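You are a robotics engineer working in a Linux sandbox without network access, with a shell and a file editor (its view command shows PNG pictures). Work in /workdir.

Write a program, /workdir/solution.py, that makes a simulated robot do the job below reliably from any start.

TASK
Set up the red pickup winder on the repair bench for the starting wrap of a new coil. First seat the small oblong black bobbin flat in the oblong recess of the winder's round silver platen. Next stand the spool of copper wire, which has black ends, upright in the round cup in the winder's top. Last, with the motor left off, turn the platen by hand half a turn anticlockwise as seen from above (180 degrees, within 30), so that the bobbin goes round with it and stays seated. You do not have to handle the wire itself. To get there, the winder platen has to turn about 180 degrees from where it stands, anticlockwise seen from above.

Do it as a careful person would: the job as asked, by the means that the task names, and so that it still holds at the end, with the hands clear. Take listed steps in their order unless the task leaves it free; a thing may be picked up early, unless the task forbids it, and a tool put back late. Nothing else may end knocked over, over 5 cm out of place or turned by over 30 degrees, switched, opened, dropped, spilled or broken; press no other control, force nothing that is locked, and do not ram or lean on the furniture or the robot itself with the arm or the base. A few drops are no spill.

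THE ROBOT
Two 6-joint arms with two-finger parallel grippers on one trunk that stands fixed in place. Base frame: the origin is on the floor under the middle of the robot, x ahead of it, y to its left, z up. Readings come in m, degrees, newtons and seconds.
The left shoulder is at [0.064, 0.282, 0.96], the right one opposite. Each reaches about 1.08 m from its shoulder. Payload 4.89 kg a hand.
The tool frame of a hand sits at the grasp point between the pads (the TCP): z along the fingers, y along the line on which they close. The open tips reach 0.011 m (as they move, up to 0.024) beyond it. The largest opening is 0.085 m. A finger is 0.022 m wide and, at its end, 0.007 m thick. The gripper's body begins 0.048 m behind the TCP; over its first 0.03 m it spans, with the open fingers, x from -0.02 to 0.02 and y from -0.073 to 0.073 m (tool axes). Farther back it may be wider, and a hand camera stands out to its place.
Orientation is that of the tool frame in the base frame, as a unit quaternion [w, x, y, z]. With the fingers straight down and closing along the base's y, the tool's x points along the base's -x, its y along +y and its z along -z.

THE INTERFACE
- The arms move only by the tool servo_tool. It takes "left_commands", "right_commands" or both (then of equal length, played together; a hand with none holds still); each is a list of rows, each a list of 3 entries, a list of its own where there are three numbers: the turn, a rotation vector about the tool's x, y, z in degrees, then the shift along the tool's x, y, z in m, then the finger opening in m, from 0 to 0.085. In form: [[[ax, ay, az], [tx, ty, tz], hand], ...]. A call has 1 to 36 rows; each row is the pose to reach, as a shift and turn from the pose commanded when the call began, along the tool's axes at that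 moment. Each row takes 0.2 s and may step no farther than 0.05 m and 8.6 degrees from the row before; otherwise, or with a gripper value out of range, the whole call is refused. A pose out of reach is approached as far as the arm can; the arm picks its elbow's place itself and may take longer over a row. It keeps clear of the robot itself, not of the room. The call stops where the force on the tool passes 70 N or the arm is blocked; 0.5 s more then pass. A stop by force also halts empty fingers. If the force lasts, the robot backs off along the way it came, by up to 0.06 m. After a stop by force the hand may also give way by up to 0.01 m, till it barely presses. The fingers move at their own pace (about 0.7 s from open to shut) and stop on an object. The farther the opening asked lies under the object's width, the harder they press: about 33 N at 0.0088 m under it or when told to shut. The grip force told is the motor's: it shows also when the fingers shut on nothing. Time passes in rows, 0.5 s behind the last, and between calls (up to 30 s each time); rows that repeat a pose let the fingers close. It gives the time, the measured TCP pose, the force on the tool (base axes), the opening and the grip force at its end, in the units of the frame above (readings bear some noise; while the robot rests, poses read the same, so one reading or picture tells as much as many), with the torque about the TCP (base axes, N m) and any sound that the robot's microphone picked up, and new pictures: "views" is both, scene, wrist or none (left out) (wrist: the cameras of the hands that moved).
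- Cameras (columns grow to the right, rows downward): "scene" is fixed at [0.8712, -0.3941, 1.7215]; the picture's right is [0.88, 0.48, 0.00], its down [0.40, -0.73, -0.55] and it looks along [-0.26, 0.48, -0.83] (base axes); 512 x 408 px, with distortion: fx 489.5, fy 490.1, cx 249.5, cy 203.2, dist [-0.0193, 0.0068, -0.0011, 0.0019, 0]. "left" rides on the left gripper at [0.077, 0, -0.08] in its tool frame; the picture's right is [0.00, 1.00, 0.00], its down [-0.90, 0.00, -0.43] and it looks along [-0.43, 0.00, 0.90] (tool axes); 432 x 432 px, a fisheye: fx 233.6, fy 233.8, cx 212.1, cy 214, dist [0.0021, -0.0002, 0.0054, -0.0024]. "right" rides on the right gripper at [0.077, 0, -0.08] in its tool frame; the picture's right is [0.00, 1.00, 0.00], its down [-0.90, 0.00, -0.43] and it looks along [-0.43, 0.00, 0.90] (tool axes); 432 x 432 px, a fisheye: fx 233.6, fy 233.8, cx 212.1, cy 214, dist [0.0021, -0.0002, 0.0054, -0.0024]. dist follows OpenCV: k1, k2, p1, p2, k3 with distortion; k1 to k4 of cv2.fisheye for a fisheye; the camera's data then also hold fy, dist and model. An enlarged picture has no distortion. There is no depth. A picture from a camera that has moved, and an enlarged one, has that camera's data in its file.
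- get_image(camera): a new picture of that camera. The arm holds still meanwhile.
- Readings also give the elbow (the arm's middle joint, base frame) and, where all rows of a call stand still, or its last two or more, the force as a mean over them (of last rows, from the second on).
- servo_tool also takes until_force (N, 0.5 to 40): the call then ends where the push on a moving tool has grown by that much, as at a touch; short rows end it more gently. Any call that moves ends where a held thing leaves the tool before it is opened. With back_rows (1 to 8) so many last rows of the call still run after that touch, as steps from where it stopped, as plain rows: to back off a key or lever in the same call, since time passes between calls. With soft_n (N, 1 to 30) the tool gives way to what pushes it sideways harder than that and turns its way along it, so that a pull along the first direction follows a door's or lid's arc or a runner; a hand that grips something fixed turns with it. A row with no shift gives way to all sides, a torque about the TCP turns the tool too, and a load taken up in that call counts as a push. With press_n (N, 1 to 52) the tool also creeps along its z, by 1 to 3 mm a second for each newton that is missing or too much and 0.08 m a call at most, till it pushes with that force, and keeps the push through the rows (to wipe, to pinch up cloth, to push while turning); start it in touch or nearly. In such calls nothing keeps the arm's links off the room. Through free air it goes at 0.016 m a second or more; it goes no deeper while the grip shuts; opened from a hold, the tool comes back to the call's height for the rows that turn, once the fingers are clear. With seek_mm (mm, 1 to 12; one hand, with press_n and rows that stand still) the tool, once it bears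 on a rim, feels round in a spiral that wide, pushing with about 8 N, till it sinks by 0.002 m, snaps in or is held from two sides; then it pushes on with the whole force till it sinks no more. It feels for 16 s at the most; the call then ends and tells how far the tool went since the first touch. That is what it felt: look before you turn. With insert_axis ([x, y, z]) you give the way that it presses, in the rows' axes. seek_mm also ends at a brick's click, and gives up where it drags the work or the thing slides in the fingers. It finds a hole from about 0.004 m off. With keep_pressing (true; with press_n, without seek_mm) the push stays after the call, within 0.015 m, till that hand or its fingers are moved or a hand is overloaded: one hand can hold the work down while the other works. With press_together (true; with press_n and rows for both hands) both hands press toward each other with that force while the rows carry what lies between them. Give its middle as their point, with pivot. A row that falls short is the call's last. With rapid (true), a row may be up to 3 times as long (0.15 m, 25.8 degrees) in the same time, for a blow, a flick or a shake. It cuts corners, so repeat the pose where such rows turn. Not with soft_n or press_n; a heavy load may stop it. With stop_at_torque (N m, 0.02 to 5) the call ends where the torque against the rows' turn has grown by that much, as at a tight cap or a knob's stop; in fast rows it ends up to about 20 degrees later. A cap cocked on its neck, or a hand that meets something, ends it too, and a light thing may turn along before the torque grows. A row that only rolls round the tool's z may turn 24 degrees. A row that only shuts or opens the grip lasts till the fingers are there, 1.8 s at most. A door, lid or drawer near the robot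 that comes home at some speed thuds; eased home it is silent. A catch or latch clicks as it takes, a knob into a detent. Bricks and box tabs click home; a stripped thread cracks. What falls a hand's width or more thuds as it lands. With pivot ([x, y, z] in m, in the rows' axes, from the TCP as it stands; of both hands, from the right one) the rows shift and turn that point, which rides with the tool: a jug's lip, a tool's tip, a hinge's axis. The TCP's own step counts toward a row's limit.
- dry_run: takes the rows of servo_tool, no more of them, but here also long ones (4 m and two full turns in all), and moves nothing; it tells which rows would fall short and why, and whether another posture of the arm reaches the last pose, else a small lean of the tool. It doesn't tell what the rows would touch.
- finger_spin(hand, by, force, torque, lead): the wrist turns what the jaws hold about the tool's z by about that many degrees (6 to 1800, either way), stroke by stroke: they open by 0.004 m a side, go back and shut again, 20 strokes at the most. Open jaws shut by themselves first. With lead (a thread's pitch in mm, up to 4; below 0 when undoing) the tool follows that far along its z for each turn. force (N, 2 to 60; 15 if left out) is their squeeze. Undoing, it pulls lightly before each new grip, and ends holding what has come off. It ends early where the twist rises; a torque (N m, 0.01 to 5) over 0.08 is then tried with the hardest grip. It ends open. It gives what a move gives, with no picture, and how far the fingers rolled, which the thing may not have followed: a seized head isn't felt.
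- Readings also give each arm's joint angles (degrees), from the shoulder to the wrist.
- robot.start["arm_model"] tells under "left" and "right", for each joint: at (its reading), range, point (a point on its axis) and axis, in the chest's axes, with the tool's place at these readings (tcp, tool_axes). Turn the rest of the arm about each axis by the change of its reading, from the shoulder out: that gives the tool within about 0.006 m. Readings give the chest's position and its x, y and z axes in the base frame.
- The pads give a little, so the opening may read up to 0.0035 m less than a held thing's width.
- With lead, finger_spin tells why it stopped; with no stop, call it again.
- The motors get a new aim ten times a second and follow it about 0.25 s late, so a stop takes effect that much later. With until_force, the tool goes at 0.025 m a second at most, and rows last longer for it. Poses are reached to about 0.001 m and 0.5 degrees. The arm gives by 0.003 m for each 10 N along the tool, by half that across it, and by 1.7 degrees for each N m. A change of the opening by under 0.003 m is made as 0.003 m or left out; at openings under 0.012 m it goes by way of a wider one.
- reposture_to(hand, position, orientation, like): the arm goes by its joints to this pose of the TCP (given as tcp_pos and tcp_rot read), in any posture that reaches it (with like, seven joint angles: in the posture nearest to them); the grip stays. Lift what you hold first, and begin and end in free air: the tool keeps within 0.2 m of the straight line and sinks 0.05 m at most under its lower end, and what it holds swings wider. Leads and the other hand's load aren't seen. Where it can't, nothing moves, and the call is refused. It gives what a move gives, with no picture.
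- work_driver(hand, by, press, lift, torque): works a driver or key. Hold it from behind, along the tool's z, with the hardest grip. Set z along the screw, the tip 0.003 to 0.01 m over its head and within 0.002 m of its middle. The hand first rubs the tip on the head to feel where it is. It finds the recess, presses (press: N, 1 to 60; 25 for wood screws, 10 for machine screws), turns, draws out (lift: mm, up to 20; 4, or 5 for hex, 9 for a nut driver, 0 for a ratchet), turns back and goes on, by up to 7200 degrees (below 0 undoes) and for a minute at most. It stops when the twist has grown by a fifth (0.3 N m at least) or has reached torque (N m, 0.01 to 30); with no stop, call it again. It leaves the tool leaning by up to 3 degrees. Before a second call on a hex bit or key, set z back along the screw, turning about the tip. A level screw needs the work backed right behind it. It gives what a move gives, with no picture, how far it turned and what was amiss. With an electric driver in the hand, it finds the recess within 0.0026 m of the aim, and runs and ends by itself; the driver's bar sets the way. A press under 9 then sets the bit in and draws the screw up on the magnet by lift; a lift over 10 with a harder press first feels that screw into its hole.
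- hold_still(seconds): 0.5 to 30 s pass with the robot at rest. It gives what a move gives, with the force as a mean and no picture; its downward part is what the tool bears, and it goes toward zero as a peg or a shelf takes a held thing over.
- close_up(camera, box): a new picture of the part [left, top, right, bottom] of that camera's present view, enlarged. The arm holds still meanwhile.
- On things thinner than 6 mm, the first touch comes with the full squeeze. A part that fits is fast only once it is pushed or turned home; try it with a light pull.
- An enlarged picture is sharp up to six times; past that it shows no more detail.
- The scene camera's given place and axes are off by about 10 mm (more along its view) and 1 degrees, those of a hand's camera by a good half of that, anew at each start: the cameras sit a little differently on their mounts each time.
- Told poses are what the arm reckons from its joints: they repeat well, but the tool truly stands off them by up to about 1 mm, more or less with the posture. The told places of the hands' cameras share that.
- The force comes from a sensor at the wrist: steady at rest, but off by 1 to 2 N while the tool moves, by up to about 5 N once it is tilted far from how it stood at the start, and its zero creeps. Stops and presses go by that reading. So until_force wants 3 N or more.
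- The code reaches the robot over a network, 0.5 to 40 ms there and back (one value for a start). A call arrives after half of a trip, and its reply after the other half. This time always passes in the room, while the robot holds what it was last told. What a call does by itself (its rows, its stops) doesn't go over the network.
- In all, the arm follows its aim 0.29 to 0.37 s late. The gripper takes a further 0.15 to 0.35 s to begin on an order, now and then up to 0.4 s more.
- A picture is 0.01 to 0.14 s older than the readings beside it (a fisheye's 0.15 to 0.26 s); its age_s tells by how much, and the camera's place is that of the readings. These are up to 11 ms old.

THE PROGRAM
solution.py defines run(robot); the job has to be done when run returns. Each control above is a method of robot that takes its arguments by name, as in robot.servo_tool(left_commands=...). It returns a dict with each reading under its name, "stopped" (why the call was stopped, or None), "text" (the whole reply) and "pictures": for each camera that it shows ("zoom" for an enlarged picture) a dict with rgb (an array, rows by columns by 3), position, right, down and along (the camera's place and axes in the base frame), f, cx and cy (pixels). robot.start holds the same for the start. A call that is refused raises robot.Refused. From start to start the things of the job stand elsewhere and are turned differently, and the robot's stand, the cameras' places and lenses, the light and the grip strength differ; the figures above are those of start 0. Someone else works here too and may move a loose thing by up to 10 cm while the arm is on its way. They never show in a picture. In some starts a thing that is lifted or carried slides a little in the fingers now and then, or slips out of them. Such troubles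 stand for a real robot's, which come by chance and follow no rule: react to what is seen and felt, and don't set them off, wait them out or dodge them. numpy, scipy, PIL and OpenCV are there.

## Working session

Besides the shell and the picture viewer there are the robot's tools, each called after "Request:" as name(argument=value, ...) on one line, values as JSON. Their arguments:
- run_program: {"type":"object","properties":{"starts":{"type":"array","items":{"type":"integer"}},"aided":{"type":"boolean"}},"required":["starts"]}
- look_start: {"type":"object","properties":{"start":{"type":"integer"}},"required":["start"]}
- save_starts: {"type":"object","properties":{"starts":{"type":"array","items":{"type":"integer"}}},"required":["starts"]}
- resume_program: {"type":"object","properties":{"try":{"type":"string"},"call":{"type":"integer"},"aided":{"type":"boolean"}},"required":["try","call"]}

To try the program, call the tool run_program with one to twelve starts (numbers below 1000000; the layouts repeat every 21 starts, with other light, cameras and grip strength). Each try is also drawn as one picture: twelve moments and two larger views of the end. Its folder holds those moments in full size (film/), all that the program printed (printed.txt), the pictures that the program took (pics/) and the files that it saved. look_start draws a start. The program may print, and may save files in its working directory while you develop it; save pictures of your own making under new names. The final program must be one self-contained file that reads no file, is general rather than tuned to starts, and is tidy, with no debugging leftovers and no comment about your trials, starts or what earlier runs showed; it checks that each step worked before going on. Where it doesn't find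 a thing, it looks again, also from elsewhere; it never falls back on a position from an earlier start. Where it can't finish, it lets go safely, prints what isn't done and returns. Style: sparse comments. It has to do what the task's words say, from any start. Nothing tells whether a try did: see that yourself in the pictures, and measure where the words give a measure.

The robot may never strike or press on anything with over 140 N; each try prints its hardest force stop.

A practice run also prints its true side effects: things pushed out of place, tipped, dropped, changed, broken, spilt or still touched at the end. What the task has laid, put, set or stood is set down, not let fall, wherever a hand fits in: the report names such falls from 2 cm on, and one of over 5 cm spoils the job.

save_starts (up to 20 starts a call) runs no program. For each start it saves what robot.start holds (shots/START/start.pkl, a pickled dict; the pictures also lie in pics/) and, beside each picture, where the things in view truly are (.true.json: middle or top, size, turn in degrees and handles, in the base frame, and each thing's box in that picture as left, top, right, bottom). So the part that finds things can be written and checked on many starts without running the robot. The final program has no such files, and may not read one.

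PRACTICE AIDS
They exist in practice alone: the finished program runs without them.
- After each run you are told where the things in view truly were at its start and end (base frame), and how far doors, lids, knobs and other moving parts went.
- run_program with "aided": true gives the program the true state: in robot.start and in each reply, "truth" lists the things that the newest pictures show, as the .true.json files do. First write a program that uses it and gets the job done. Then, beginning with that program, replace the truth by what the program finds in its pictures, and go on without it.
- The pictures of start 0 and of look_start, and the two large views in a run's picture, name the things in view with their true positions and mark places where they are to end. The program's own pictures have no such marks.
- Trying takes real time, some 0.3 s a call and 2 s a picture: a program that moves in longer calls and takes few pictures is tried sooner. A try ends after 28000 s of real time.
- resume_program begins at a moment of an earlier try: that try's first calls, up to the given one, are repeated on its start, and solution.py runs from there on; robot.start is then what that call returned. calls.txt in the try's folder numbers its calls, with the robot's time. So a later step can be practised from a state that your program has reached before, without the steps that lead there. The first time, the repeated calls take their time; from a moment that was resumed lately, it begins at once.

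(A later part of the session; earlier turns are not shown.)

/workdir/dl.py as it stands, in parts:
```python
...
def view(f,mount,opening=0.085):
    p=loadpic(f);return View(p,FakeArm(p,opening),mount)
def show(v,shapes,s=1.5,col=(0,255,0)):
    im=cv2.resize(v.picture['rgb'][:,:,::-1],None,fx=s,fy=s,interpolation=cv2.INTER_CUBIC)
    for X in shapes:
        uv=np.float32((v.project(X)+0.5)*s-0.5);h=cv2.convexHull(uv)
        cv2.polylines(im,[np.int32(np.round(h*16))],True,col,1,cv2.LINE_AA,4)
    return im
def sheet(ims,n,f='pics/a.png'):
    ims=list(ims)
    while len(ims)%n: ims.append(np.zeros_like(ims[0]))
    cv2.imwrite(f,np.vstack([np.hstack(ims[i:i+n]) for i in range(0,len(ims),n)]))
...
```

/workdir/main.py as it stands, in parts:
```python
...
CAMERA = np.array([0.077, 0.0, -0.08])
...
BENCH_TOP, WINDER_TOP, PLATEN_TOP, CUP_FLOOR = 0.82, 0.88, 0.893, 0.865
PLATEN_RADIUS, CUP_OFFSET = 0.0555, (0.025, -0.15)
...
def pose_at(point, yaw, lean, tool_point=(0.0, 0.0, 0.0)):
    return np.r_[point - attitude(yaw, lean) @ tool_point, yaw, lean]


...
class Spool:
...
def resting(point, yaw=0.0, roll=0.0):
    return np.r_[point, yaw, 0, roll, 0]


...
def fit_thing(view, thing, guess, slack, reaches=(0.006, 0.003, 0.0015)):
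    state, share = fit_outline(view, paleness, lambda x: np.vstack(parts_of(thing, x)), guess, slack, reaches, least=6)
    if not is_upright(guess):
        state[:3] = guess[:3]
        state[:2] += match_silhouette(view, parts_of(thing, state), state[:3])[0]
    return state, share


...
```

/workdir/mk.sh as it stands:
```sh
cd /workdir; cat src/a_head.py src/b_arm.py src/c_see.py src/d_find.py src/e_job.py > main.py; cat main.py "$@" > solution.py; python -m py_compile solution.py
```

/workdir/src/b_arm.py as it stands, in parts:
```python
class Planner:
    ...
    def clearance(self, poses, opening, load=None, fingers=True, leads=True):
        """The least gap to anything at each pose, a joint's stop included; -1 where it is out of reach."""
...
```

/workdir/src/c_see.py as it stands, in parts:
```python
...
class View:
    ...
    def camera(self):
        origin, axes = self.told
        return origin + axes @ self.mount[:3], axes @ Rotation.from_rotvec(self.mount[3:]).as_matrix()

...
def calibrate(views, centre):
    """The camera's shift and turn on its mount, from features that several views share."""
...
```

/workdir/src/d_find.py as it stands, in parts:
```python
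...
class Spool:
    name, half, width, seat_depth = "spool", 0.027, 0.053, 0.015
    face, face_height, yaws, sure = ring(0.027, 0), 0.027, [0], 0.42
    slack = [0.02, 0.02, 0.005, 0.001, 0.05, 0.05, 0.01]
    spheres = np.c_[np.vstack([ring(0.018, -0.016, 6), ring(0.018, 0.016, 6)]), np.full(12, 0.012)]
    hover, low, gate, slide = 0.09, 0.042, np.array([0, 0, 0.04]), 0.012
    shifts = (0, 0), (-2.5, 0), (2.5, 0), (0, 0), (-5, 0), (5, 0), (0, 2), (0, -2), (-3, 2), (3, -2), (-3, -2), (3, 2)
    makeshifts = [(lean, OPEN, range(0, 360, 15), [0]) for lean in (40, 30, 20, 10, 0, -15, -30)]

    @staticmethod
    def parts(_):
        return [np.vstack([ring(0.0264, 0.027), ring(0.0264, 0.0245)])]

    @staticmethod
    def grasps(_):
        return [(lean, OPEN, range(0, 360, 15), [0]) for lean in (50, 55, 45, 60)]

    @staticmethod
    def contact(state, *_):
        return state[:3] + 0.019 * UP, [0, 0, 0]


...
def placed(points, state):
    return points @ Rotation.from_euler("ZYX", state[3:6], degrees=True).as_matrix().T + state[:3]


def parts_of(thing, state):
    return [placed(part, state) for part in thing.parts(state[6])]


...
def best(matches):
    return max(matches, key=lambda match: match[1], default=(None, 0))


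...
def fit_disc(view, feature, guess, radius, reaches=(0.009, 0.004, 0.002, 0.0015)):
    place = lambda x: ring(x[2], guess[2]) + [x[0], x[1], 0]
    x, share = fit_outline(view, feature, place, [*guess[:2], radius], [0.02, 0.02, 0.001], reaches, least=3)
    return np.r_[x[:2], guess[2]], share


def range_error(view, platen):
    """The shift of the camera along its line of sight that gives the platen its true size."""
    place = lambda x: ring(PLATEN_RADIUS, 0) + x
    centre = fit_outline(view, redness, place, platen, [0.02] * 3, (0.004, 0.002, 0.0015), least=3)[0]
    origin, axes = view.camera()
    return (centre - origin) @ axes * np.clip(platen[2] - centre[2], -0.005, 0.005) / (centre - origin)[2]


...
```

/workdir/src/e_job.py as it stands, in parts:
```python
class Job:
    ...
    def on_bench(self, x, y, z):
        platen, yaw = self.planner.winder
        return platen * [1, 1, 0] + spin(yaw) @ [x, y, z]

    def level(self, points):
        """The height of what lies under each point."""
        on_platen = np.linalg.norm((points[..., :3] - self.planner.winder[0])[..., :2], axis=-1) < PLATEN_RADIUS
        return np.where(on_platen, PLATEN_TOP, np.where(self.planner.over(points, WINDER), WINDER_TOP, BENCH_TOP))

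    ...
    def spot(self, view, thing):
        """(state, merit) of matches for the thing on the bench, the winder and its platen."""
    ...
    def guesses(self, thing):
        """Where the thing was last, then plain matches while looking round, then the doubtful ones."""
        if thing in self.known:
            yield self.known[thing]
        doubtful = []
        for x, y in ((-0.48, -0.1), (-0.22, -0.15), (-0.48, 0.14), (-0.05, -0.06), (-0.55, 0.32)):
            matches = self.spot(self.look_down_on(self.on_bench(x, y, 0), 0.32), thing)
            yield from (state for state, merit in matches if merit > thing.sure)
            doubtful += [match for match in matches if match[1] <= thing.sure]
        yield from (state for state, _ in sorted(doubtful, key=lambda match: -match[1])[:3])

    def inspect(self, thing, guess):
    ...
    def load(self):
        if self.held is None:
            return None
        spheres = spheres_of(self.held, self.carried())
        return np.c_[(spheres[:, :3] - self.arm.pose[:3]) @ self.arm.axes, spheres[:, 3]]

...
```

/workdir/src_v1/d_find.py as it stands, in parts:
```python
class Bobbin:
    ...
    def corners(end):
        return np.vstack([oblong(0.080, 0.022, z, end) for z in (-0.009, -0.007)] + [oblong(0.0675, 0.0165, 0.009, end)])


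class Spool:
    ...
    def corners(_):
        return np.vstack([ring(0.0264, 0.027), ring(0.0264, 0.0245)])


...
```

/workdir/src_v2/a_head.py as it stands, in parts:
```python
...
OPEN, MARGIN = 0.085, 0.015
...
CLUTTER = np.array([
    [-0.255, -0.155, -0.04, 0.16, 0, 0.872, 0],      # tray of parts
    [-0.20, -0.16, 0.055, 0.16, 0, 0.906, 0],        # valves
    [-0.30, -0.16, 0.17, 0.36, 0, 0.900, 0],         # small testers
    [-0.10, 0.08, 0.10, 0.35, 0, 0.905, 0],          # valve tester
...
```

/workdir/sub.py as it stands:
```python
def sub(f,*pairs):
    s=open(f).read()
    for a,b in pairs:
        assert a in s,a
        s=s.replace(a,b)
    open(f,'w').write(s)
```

```bash
cd /workdir && cat > sheet.py <<'EOF'
# usage: sheet.py dir ncols size id,id,...
import cv2,numpy as np,sys,glob
d,n,s=sys.argv[1],int(sys.argv[2]),int(sys.argv[3])
fs=sorted(glob.glob(f'runs/{d}/pics/*_left.png'))
if len(sys.argv)>4:
    a=sys.argv[4]
    if ':' in a:
        lo,hi=map(int,a.split(':'));fs=[f for f in fs if lo<=int(f.split('/')[-1][:3])<=hi]
    else: fs=[f for f in fs if str(int(f.split('/')[-1][:3])) in a.split(',')]
A=[]
for f in fs:
    im=cv2.imread(f);im=np.uint8(255*(im/255)**0.8);im=cv2.resize(im,(s,s),interpolation=cv2.INTER_AREA)
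    cv2.putText(im,f.split('/')[-1][:3],(3,14),0,0.5,(0,255,255),1);A.append(im)
while len(A)%n:A.append(A[0]*0)
cv2.imwrite('pics/a.png',np.vstack([np.hstack(A[i:i+n]) for i in range(0,len(A),n)]))
print([f.split('/')[-1][:3] for f in fs])
EOF
python sheet.py 024_start2005 5 280 20:99; cat dl.py; cat dev.py
```

```text
['022', '024', '029', '032', '034', '038', '041', '043', '046', '048']
from main import *
from lib0 import loadpic
np.set_printoptions(precision=4,suppress=True,linewidth=200)
CA=np.array([[0,-0.9032,-0.4293],[1,0,0],[0,-0.4293,0.9032]])
class FakeArm:
    def __init__(s,p,opening):
        F=np.stack([p['right'],p['down'],p['along']],1);s.axes=F@CA.T;s.pose=np.r_[p['position']-s.axes@CAMERA,0,0];s.opening=opening
def view(f,mount,opening=0.085):
    p=loadpic(f);return View(p,FakeArm(p,opening),mount)
def show(v,shapes,s=1.5,col=(0,255,0)):
    im=cv2.resize(v.picture['rgb'][:,:,::-1],None,fx=s,fy=s,interpolation=cv2.INTER_CUBIC)
    for X in shapes:
        uv=np.float32((v.project(X)+0.5)*s-0.5);h=cv2.convexHull(uv)
        cv2.polylines(im,[np.int32(np.round(h*16))],True,col,1,cv2.LINE_AA,4)
    return im
def sheet(ims,n,f='pics/a.png'):
    ims=list(ims)
    while len(ims)%n: ims.append(np.zeros_like(ims[0]))
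    cv2.imwrite(f,np.vstack([np.hstack(ims[i:i+n]) for i in range(0,len(ims),n)]))
import pickle,glob
B,S='pickup bobbin','copper wire spool'
class LA:
    def __init__(s,r): s.pose,s.axes,s.opening=r['pose'],r['axes'],r['opening']
def recs(pattern,calibrated=True):
    for d in sorted(glob.glob(pattern),key=lambda d:(d.split('_')[0],int(d.split('start')[1]))):
        try: L=pickle.load(open(d+'/log.pkl','rb'))
        except FileNotFoundError: continue
        m=L['mount'].copy() if calibrated else np.zeros(6)
        for r,f in zip(L['log'],sorted(glob.glob(d+'/pics/*_left.png'))[1:]):
            r['dir']=d;r['mount']=m;r['file']=f
        yield d,L['log']
def V(r): return View(loadpic(r['file']),LA(r),r['mount'])
def tP(log): 
    for r in log[::-1]:
        if 'winder platen recess' in r['truth']: return np.array(r['truth']['winder platen recess']['top'])


import pickle, sys, traceback, time
LOG = []
class Spy:
    def __init__(s, robot):
        s.r, s.start, s.Refused, s.n, s.truth = robot, robot.start, robot.Refused, 0, {}
        s.note(robot.start)
    def note(s, reply):
        s.last = reply
        for t in reply.get('truth', []): s.truth[t['name']] = t
    def __getattr__(s, name):
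        def call(**k):
            s.n += 1
            k = HOOK(s, name, k)
            reply = getattr(s.r, name)(**k); s.note(reply)
            if reply.get('stopped'): print('  [%d] stop: %s' % (s.n, reply['stopped'][:90]))
            return reply
        return call
HOOK = lambda s, name, k: k
NAMES = {Bobbin: 'pickup bobbin', Spool: 'copper wire spool'}
JOB = []
def _wrap(name, after):
    f = getattr(Job, name)
    def g(self, *a, **k):
        r = f(self, *a, **k); after(self, r, *a); return r
    setattr(Job, name, g)
def _err(j, thing, state):
    t = j.robot.truth.get(NAMES[thing])
    if t is None or state is None: return 'no truth' if state is not None else 'none'
    return 'err %s dyaw %.1f tilt %s at %s' % (((state[:3] - t['centre']) * 1000).round(1), wrap(state[3] - t['yaw'], 180) if thing is Bobbin else 0, t['tilt'], np.array(t['centre']))
def _look(j, view):
    JOB[:] = [j]
    T = j.robot.truth
    tag = [f.name for f in traceback.extract_stack() if f.name not in ('g', '_look', 'look', 'look_from', 'look_at', 'look_down_on', 'look_into_seat')][-1]
    LOG.append(dict(n=j.robot.n, tag=tag, pose=j.arm.pose, axes=j.arm.axes, opening=j.arm.opening, held=j.held and j.held.name, seats={k.name: v.copy() for k, v in j.seats.items()}, winder=j.planner.winder,
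                    truth={k: T[k] for k in T if 'bobbin' in k or 'spool' in k or 'platen' in k}))
_wrap('look', _look)
_wrap('find', lambda j, r, thing: print('[%d] found' % j.robot.n, thing.name, 'roll %.0f' % r[5], _err(j, thing, r)))
_wrap('spot', lambda j, r, view, thing: best(r)[1] > thing.sure or print('[%d] spot' % j.robot.n, thing.name, '%.2f' % best(r)[1]))
_wrap('pick', lambda j, r, thing, state, grasp: print('[%d] picked' % j.robot.n, thing.name, grasp, j.arm.pose[3].round(0), j.arm.opening))
_wrap('measure_hold', lambda j, r: print('[%d] hold' % j.robot.n, round(r * 1000, 1), 'pitch %.1f' % j.hold[4], (j.arm.axes @ j.hold[:3] @ spin(j.arm.pose[3]) * 1000).round(1), j.arm.opening, _err(j, j.held, j.carried())))
_wrap('lower', lambda j, r, *a: print('[%d] touch: corner %.1f bottom %.1f' % (j.robot.n, (j.arm.pose[:3] + j.arm.axes @ PAD_CORNER)[2] * 1000, (j.carried()[2] - j.held.half) * 1000)))
_wrap('is_seated', lambda j, r, thing: print('[%d] seated' % j.robot.n, thing.name, r, _err(j, thing, j.seats[thing])))
_wrap('set_aside', lambda j, r, *a: print('[%d] set aside' % j.robot.n))
_wrap('stroke', lambda j, r, *a: print('[%d] stroke' % j.robot.n, np.round(a)))
def _seats(j, r):
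    T = j.robot.truth
    print('mount', (j.mount * [1e3, 1e3, 1e3, 57, 57, 57]).round(1), 'yaw %.1f' % j.planner.winder[1], 'recess %.1f' % j.seats[Bobbin][3],
          *[((j.seats[k][:2] - T[n]['top'][:2]) * 1000).round(1) for k, n in ((Bobbin, 'winder platen recess'), (Spool, 'winder spool cup')) if n in T],
          *[((j.planner.winder[0][:2] - T[n]['top'][:2]) * 1000).round(1) for n in ('winder platen recess',) if n in T])
_wrap('survey', _seats)
_run = run
def run(robot):
    sys.stdout = open('out.txt', 'w', buffering=1)
    np.set_printoptions(precision=4, suppress=True, linewidth=200)
    spy = Spy(robot)
    try:
        _run(spy)
    except Exception:
        print(traceback.format_exc())
    finally:
        print('platen', spy.truth.get('winder platen', {}).get('now'), 'calls', spy.n)
        pickle.dump(dict(log=LOG, mount=JOB[0].mount), open('log.pkl', 'wb'))
```

View /workdir/pics/a.png

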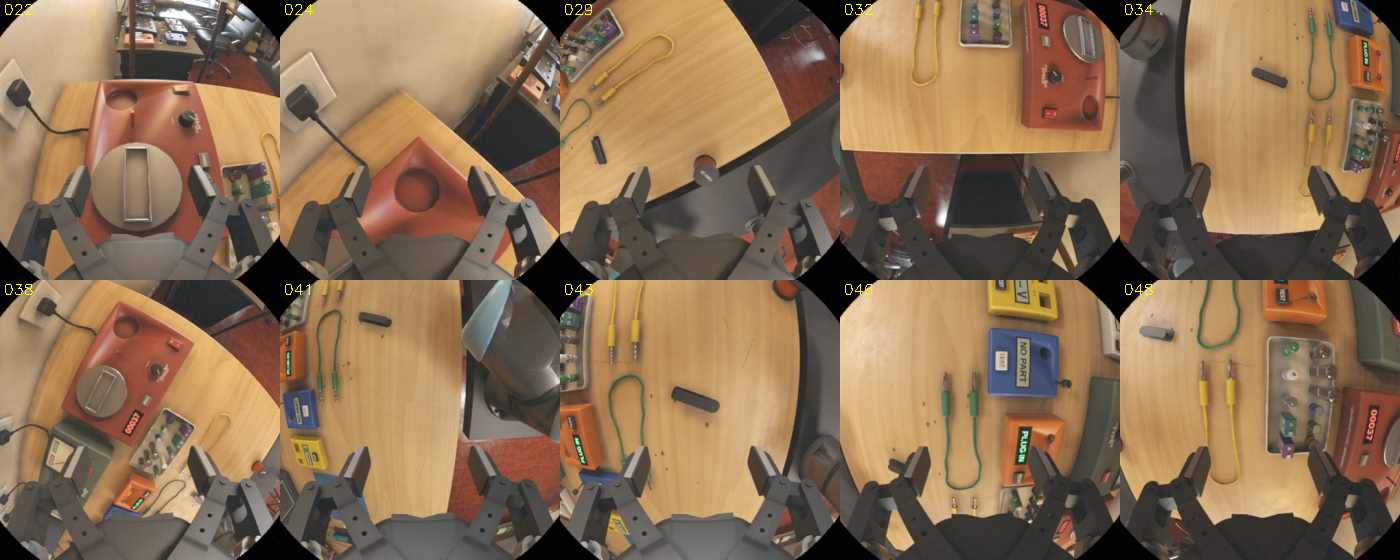

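```bash
cd /workdir && cat t17.py; python - <<'EOF'
import json,glob,numpy as np
seen={}
for f in glob.glob('shots/*/pics/*.true.json'):
    T=json.load(open(f)); T=T if isinstance(T,list) else T.get('things',T)
    P=[t for t in T if t['name']=='winder platen']
    if not P: continue
    p=np.array(P[0]['centre'])*[1,1,0]
    for t in T:
        if 'centre' in t:
            c=np.array(t['centre'])-p
            if -0.3<c[0]<0.1 and -0.25<c[1]<0.17 and 'bobbin' not in t['name'] and 'wire spool' not in t['name']:
                seen[(t['name'],tuple(c.round(2)))]=(c.round(3),t.get('size'),t.get('yaw'))
for k in sorted(seen): print(k[0],*seen[k])
EOF
```

```text
from dl import *
import sys,collections,time
class R: pass
r=R(); r.start=pickle.load(open('shots/0/start.pkl','rb'))
rng=np.random.default_rng(0)
im=np.full((1000,1500,3),255,np.uint8)
def px(p,k): return (int((0.1-p[1])*1500)+750*k+100,int((0.1-p[0])*1500)+50)
for k,thing in enumerate((Bobbin,Spool)):
    for b in np.vstack([ROOM[:12],LEADS]):
        cv2.rectangle(im,px([b[0]-b[6],b[2]-b[6]],k),px([b[1]+b[6],min(b[3]+b[6],0.16)],k),(150,150,150))
    C=collections.Counter();n=0
    while n<260:
        j=Job(r);j.planner.winder=np.array([rng.choice([.85,.9,.95]),rng.choice([.025,.075,.125]),PLATEN_TOP]),0.
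        j.seats={Bobbin:resting(j.on_bench(0,0,0.902),270),Spool:resting(j.on_bench(*CUP_OFFSET,0.892),315)}
        if thing is Spool: j.known[Bobbin]=j.seats[Bobbin]
        p=j.on_bench(rng.uniform(-0.3,0.05),rng.uniform(-0.24,0.06),0);lv=float(j.level(p));p[2]=lv+thing.half
        st=resting(p,rng.uniform(0,360)*(thing is Bobbin))
        if thing is Bobbin and lv==PLATEN_TOP: st[2]+=0.0095*(abs(p-j.planner.winder[0])[0]<0.03)
        c=placed(thing.corners(0),st);c=np.vstack([c,(c+st[:3])/2])-j.planner.winder[0]*[1,1,0];c[:,2]=st[2]-thing.half+0.001
        B=ROOM;o=np.maximum(np.maximum(B[:,0:6:2]-c[:,None],c[:,None]-B[:,1:6:2]),0)
        if (np.hypot(np.maximum(np.linalg.norm(o[...,:2],axis=2)-B[:,6],0),o[...,2])<=0).any(): continue
        n+=1
        g=j.choose_grasp(thing,st,thing.grasps(st));kind='good'
        if g is None:
            g=j.choose_grasp(thing,st,thing.makeshifts);kind='none' if g is None else 'make'
        C[lv,kind]+=1
        col={'good':(0,160,0),'make':(255,100,0),'none':(0,0,255)}[kind];q=p-j.planner.winder[0];d=spin(st[3])[:,0]*0.012
        cv2.line(im,px(q-d,k),px(q+d,k),col,2) if thing is Bobbin else cv2.circle(im,px(q,k),4,col,-1)
    print(thing.name,sorted(C.items()))
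cv2.imwrite('pics/a.png',im[:720])
alkaline aa cell [-0.229  0.06   0.848] [0.014, 0.014, 0.049] -90.0
el eighty-four valve [-0.181  0.103  0.86 ] [0.021, 0.021, 0.072] -90.0
nine volt battery [-0.229 -0.012  0.846] [0.026, 0.017, 0.045] -90.0
nine volt battery [-0.229  0.024  0.846] [0.026, 0.017, 0.045] -90.0
pickup winder reset button [-0.095 -0.03   0.883] None None
pickup winder run switch [-0.085 -0.17   0.885] None None
pickup winder run switch [-0.085 -0.17   0.885] None None
pickup winder speed knob [-0.08  -0.1    0.888] None None
rechargeable aa cell [-0.229  0.096  0.848] [0.014, 0.014, 0.049] -90.0
rechargeable aa cell [-0.229  0.132  0.848] [0.014, 0.014, 0.049] -90.0
six v six valve [-0.181  0.074  0.865] [0.021, 0.021, 0.082] -90.0
twelve ax seven valve [-0.181  0.132  0.85 ] [0.021, 0.021, 0.052] -90.0
two hundred twenty microfarad capacitor [-0.181  0.016  0.837] [0.016, 0.016, 0.027] -90.0
wah inductor [-0.181 -0.013  0.835] [0.018, 0.018, 0.022] -90.0
winder platen [0.   0.   0.89] None None
```

```bash
cd /workdir && python sheet.py 024_start2012 4 340 72:104
```

```text
['072', '082', '084', '087', '090', '093', '097', '103']
```

View /workdir/pics/a.png

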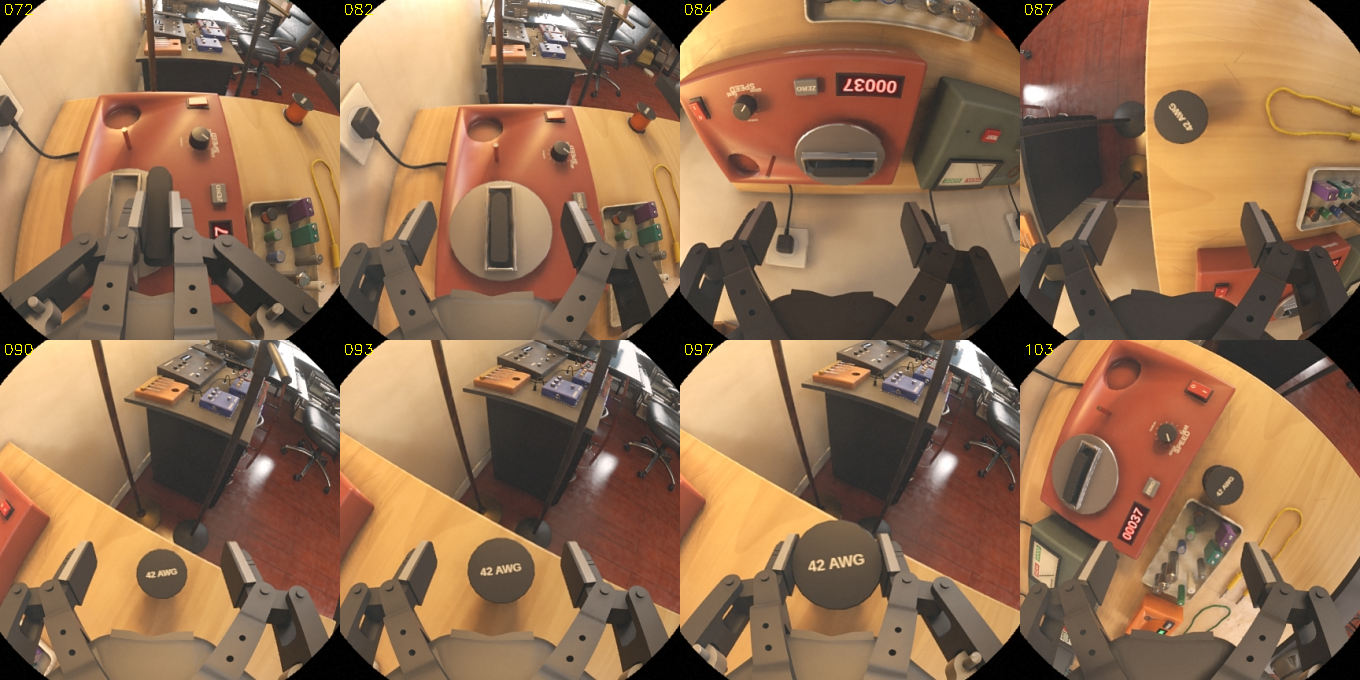

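```bash
cd /workdir && rm -rf src_v3 && cp -r src src_v3 && python - <<'EOF'
from sub import sub
sub('src/a_head.py',
("""    [-0.255, -0.155, -0.04, 0.16, 0, 0.872, 0],      # tray of parts
    [-0.20, -0.16, 0.055, 0.16, 0, 0.906, 0],        # valves
""","""    [-0.255, -0.155, -0.04, 0.16, 0, 0.840, 0],      # tray
    [-0.23, -0.228, -0.02, 0.14, 0, 0.874, 0.012],   # batteries
    [-0.182, -0.18, -0.015, 0.06, 0, 0.853, 0.012],  # capacitors
    [-0.20, -0.16, 0.055, 0.16, 0, 0.906, 0],        # valves
"""))
sub('src/d_find.py',
("""    makeshifts = [(lean, OPEN, range(0, 360, 15), [0]) for lean in (40, 30, 20, 10, 0, -15, -30)]
""","""    makeshifts = [(lean, opening, range(0, 360, 15), [0]) for opening in (OPEN, 0.07, 0.063)
                  for lean in (55, 40, 30, 20, 10, 0, -15, -30)]
"""),
("""        return [(lean, OPEN, range(0, 360, 15), [0]) for lean in (50, 55, 45, 60)]
""","""        return [(lean, opening, range(0, 360, 15), [0]) for opening in (OPEN, 0.07) for lean in (50, 55, 45, 60)]
"""))
sub('t17.py',("c=placed(thing.corners(0),st)","c=np.vstack(parts_of(thing,st))"),("ROOM[:12]","ROOM[:14]"),("while n<260","while n<400"))
EOF
sh mk.sh; time OMP_NUM_THREADS=1 python t17.py
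```

```text
bobbin [((0.82, 'good'), 110), ((0.82, 'make'), 97), ((0.82, 'none'), 20), ((0.88, 'good'), 40), ((0.88, 'make'), 69), ((0.88, 'none'), 23), ((0.893, 'good'), 28), ((0.893, 'make'), 12), ((0.893, 'none'), 1)]
spool [((0.82, 'good'), 266), ((0.82, 'make'), 3), ((0.82, 'none'), 18), ((0.88, 'good'), 104), ((0.88, 'none'), 1), ((0.893, 'good'), 8)]
real	0m50.542s
user	0m50.269s
sys	0m0.189s
```

View /workdir/pics/a.png

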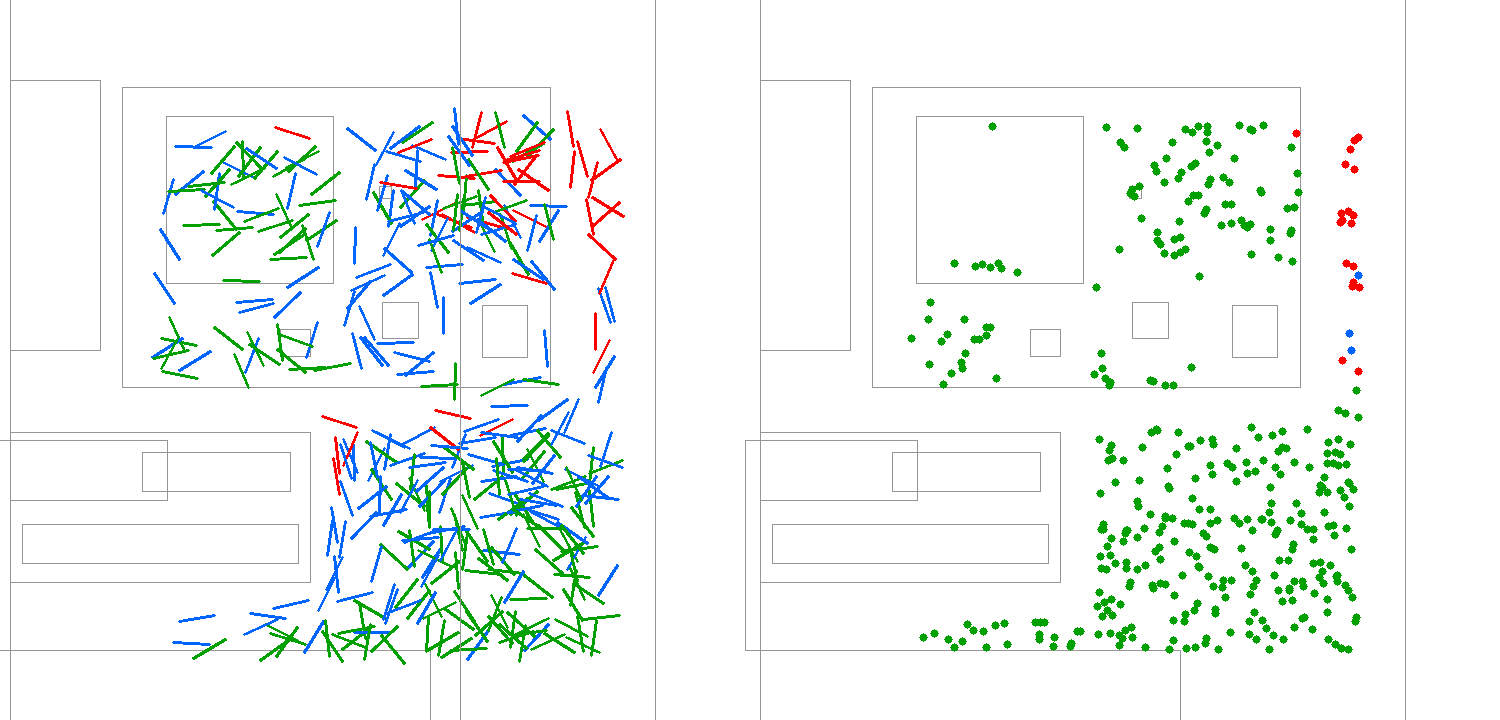

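```bash
cd /workdir && cat > t26.py <<'EOF'
from dl import *
class R: pass
r=R(); r.start=pickle.load(open('shots/0/start.pkl','rb'))
for X in (.85,.9,.95):
  for Y in (.025,.125):
    j=Job(r);j.planner.winder=np.array([X,Y,PLATEN_TOP]),0.
    out=[]
    for x,y in ((-0.48, -0.1), (-0.22, -0.15), (-0.48, 0.14), (-0.05, -0.06), (-0.55, 0.32),(-0.64,0.2),(-0.64,0.02),(-0.64,-0.18),(-0.38,-0.24),(-0.3,0.05)):
        p=j.on_bench(x,y,0)
        ways=list(itertools.product([0],range(90,331,30),range(-5,56,15)))
        P=np.array([pose_at(np.r_[p[:2],j.level(p)+0.32],yaw,lean,CAMERA) for _,yaw,lean in ways])
        ok=j.planner.clearance(P,OPEN)>0.02
        out.append(int(ok.sum()))
    print(X,Y,out)
EOF
OMP_NUM_THREADS=1 python t26.py
```

```text
0.85 0.025 [44, 21, 42, 6, 38, 19, 33, 18, 29, 40]
0.85 0.125 [39, 31, 43, 11, 37, 16, 22, 27, 36, 45]
0.9 0.025 [42, 15, 44, 6, 42, 37, 41, 28, 26, 40]
0.9 0.125 [40, 25, 44, 10, 41, 35, 38, 34, 33, 45]
0.95 0.025 [40, 13, 45, 3, 44, 43, 39, 30, 20, 36]
0.95 0.125 [40, 17, 44, 7, 43, 39, 39, 40, 30, 45]
```

```bash
cd /workdir && cat > t27.py <<'EOF'
# merits of the true spool in the search pictures of the near-edge layouts
from dl import *
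class R: pass
r=R(); r.start=pickle.load(open('shots/0/start.pkl','rb'))
L={10:((.85,.075),(0.226,0.039)),20:((.95,.075),(0.33,-0.153)),2:((.9,.025),(0.288,-0.194))}
for d in sorted(glob.glob('runs/0[12]*_start*')):
    s=int(d.split('start')[1]);n=int(d[5:8])
    if s%21 not in L or n<14: continue
    (X,Y),sp=L[s%21]
    j=Job(r);j.planner.winder=np.array([X,Y,PLATEN_TOP]),0.
    out=[]
    for f in sorted(glob.glob(d+'/pics/*_left.png'))[10:20]:
        v=view(f,np.zeros(6));c=v.camera()[0]
        if np.hypot(*(c[:2]-sp))>0.3 or c[2]<1.02: continue
        m=j.spot(v,Spool);t=[x for x in m if np.hypot(*(x[0][:2]-sp))<0.03];fa=[x for x in m if np.hypot(*(x[0][:2]-sp))>=0.03]
        out.append('%s cam%s true %.2f false %.2f'%(f[-12:-9],(c[:2]-sp).round(2),best(t)[1],best(fa)[1]))
    print(d[5:],*out,sep=' | ')
EOF
OMP_NUM_THREADS=1 python t27.py
```

```text
014_start20 | 027 cam[0.14 0.12] true 0.86 false 0.20 | 029 cam[0.14 0.12] true 0.85 false 0.20
015_start23 | 027 cam[0.13 0.12] true 0.82 false 0.20 | 029 cam[0.13 0.12] true 0.81 false 0.25 | 054 cam[0.12 0.23] true 0.71 false 0.14 | 056 cam[0.12 0.23] true 0.70 false 0.16
017_start23 | 027 cam[0.13 0.12] true 0.87 false 0.21 | 029 cam[-0.  0.] true 0.85 false 0.00 | 032 cam[0.13 0.12] true 0.86 false 0.13
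020_start41 | 027 cam[0.14 0.13] true 0.91 false 0.17 | 032 cam[0. 0.] true 0.73 false 0.00 | 035 cam[0.14 0.13] true 0.80 false 0.18
020_start44 | 029 cam[0.13 0.12] true 0.87 false 0.19 | 032 cam[ 0. -0.] true 0.84 false 0.00 | 034 cam[0.13 0.12] true 0.88 false 0.27
021_start52 | 027 cam[ 0.14 -0.06] true 0.24 false 0.18 | 032 cam[0.14 0.18] true 0.00 false 0.17 | 039 cam[0. 0.] true 0.58 false 0.00 | 042 cam[ 0.14 -0.06] true 0.21 false 0.17 | 049 cam[0.2  0.21] true 0.00 false 0.12
022_start104 | 027 cam[0.14 0.13] true 0.92 false 0.19 | 032 cam[-0. -0.] true 0.78 false 0.00 | 035 cam[0.14 0.13] true 0.76 false 0.19
022_start107 | 027 cam[0.13 0.12] true 0.82 false 0.22 | 029 cam[-0. -0.] true 0.80 false 0.00 | 032 cam[0.13 0.12] true 0.83 false 0.27
023_start115 | 026 cam[ 0.14 -0.06] true 0.00 false 0.26 | 031 cam[0.14 0.18] true 0.00 false 0.15 | 042 cam[ 0.02 -0.01] true 0.21 false 0.12 | 044 cam[ 0.14 -0.06] true 0.00 false 0.24 | 051 cam[0.2  0.21] true 0.00 false 0.15
024_start2005 | 029 cam[ 0.14 -0.06] true 0.19 false 0.26 | 034 cam[0.14 0.18] true 0.00 false 0.25 | 043 cam[0.16 0.19] true 0.00 false 0.24
```

```bash
cd /workdir && python - <<'EOF'
import cv2,numpy as np,glob
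A=[]
for d,ids in (('021_start52',(39,)),('023_start115',(42,)),('024_start2005',(29,)),('023_start115',(26,))):
    for i in ids:
        im=cv2.imread(f'runs/{d}/pics/{i:03d}_left.png');cv2.putText(im,f'{d[4:]}:{i}',(3,14),0,0.5,(0,255,255),1);A.append(im)
cv2.imwrite('pics/a.png',np.hstack(A))
EOF
ls runs/023_start115/pics/*_left.png | xargs -n1 basename | cut -c1-3 | tr '\n' ' '; ls -d runs/*_start10 runs/*_start31 runs/*_start52 runs/*_start73 2>/dev/null
```

```text
000 004 006 009 011 014 016 019 021 024 026 029 031 034 037 039 042 044 047 051 053 058 062 072 075 077 081 083 088 092 101 112 123 125 128 130 runs/011_start10
runs/021_start52
```

View /workdir/pics/a.png

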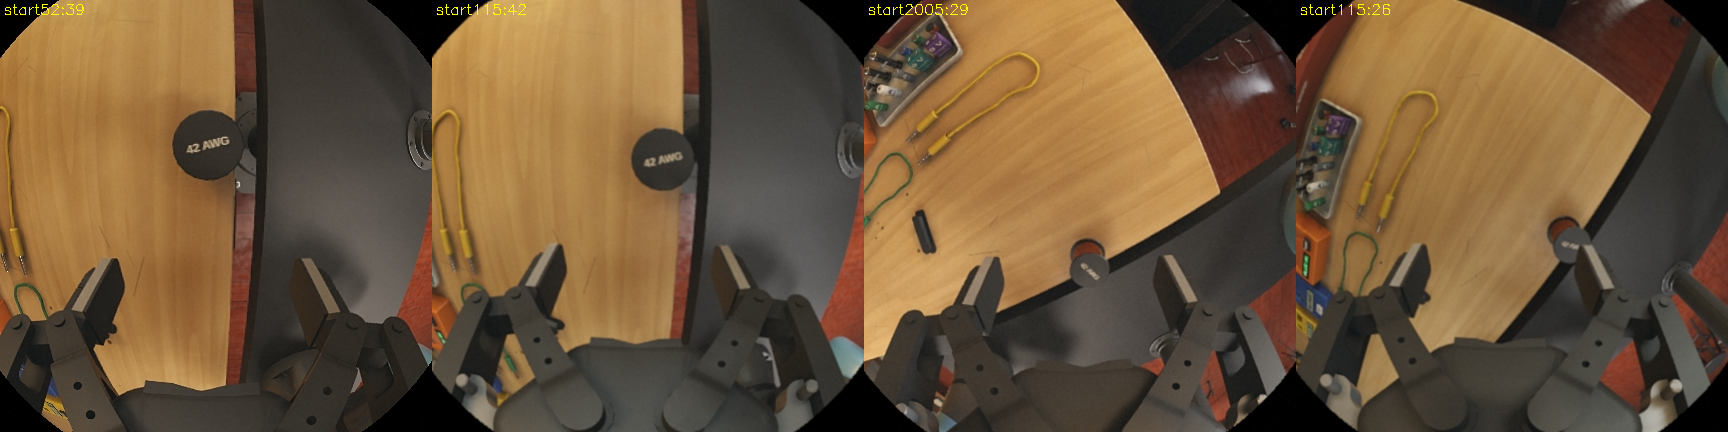

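```bash
cd /workdir && cat > t28.py <<'EOF'
from dl import *
import main
class R: pass
r=R(); r.start=pickle.load(open('shots/0/start.pkl','rb'))
j=Job(r);j.planner.winder=np.array([.85,.075,PLATEN_TOP]),0.
sp=np.array([0.226,0.039,0.847])
bm=main.best_matches
def spy(images,seen,allowed,outline,cell,yaws):
    o=bm(images,seen,allowed,outline,cell,yaws);print('   peaks',[(tuple(map(int,c)),round(float(s),2)) for c,_,s in o]);return o
main.best_matches=spy
A=[]
for d,ids in (('021_start52',(39,)),('023_start115',(42,)),('024_start2005',(29,))):
    for i in ids:
        v=view(f'runs/{d}/pics/{i:03d}_left.png',np.zeros(6));print(d,i)
        m=j.spot(v,Spool);print([((x[0][:2]-sp[:2]).round(3),round(float(x[1]),2)) for x in m])
        print('  direct fit',fit_thing(v,Spool,resting(sp),Spool.slack)[1])
for d in ('011_start10','021_start52','023_start115'):
    for f in sorted(glob.glob(f'runs/{d}/pics/*_left.png')):
        v=view(f,np.zeros(6))
        if np.hypot(*(v.tcp-sp)[:2])<0.02 and 0.88<v.tcp[2]<0.97:
            s,sh=fit_thing(v,Spool,resting(sp),Spool.slack);print(f,(v.tcp-sp).round(3),(s[:3]-sp).round(4),round(sh,2));A.append(cv2.resize(show(v,parts_of(Spool,s),1),(260,260)))
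sheet(A[:6],6)
EOF
OMP_NUM_THREADS=1 python t28.py
```

```text
021_start52 39
   peaks [((110, 17), 0.68), ((117, 7), 0.35)]
   peaks []
   peaks []
[(array([ 0.003, -0.002]), 0.58), (array([-0.018,  0.012]), 0.06)]
  direct fit 0.8541666666666666
023_start115 42
   peaks [((111, 17), 0.62), ((175, 21), 0.4)]
   peaks []
   peaks []
[(array([ 0.004, -0.002]), 0.21), (array([0.008, 0.207]), 0.12)]
  direct fit 0.75
024_start2005 29
   peaks [((170, 70), 0.65), ((109, 23), 0.6), ((153, 132), 0.47)]
   peaks []
   peaks []
[(array([0.165, 0.182]), 0.26), (array([ 0.022, -0.007]), 0.19), (array([0.349, 0.124]), 0.24)]
  direct fit 0.4583333333333333
runs/011_start10/pics/061_left.png [ 0.001 -0.001  0.108] [0.0019 0.0057 0.0029] 0.77
runs/011_start10/pics/064_left.png [ 0.001 -0.001  0.06 ] [0.0019 0.0056 0.0029] 0.85
runs/011_start10/pics/071_left.png [ 0.001 -0.001  0.04 ] [0.0018 0.0051 0.0222] 0.45
runs/021_start52/pics/140_left.png [0.    0.002 0.111] [ 0.0015 -0.0025  0.0077] 0.81
runs/021_start52/pics/142_left.png [0.    0.002 0.062] [ 0.0016 -0.0022  0.0068] 0.82
runs/021_start52/pics/147_left.png [-0.     0.001  0.042] [ 0.0061 -0.0008 -0.0007] 0.24
runs/023_start115/pics/081_left.png [ 0.003 -0.     0.108] [-0.0104 -0.0046 -0.0104] 0.73
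runs/023_start115/pics/083_left.png [0.003 0.001 0.06 ] [-0.0099 -0.0038 -0.0101] 0.76
runs/023_start115/pics/088_left.png [0.003 0.001 0.04 ] [-0.0098 -0.0027  0.0172] 0.49
```

View /workdir/pics/a.png

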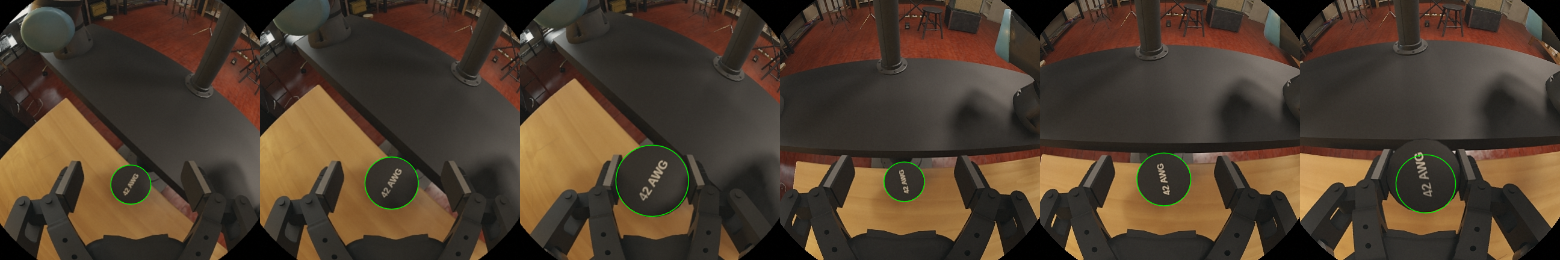

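```bash
cd /workdir && python - <<'EOF'
from sub import sub
sub('src/e_job.py',
("""        for x, y in ((-0.48, -0.1), (-0.22, -0.15), (-0.48, 0.14), (-0.05, -0.06), (-0.55, 0.32)):
""","""        for x, y in ((-0.48, -0.1), (-0.22, -0.15), (-0.48, 0.14), (-0.64, 0.0), (-0.05, -0.06),
                     (-0.55, 0.32), (-0.64, 0.18), (-0.64, -0.18), (-0.38, -0.24), (-0.3, 0.05)):
"""),
("""        yield from (state for state, _ in sorted(doubtful, key=lambda match: -match[1])[:3])
""","""        while doubtful and len(tried) < 6:
            tried.append(best(doubtful)[0])
            doubtful = [match for match in doubtful if np.linalg.norm((match[0] - tried[-1])[:2]) > 0.04]
            yield tried[-1]
"""),
("""        doubtful = []
""","""        doubtful, tried = [], []
"""))
EOF
sh mk.sh; cat > t29.py <<'EOF'
from dl import *
class R: pass
r=R(); r.start=pickle.load(open('shots/0/start.pkl','rb'))
sp=np.array([0.226,0.039,0.847])
for d,ids in (('023_start115',(26,42)),('021_start52',(27,39)),('024_start2005',(29,))):
    j=Job(r);j.planner.winder=np.array([.85,.075,PLATEN_TOP]),0.
    fs=sorted(glob.glob(f'runs/{d}/pics/*_left.png'))
    vs=[view(f,j.mount) for f in fs[1:9]]
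    j.mount[:],n=calibrate(vs[:7],j.on_bench(-0.13,-0.02,0.87))
    c=fit_disc(vs[7],redness,j.planner.winder[0],PLATEN_RADIUS)[0];j.mount[:3]+=range_error(vs[7],c)
    for i in ids:
        m=j.spot(view(f'runs/{d}/pics/{i:03d}_left.png',j.mount),Spool);print(d,i,n,[((x[0][:2]-sp[:2]).round(3),round(float(x[1]),2)) for x in m])
EOF
OMP_NUM_THREADS=1 python t29.py
```

```text
023_start115 26 832 [(array([ 0.019, -0.008]), 0.28), (array([0.353, 0.153]), 0.29), (array([0.371, 0.017]), 0.16)]
023_start115 42 832 [(array([0.002, 0.   ]), 0.48)]
021_start52 27 928 [(array([ 0.019, -0.007]), 0.24), (array([ 0.193, -0.234]), 0.16), (array([0.346, 0.022]), 0.14)]
021_start52 39 928 [(array([-0.   ,  0.001]), 0.57)]
024_start2005 29 878 [(array([0.166, 0.185]), 0.28), (array([ 0.02 , -0.006]), 0.22), (array([0.35 , 0.125]), 0.22)]
```

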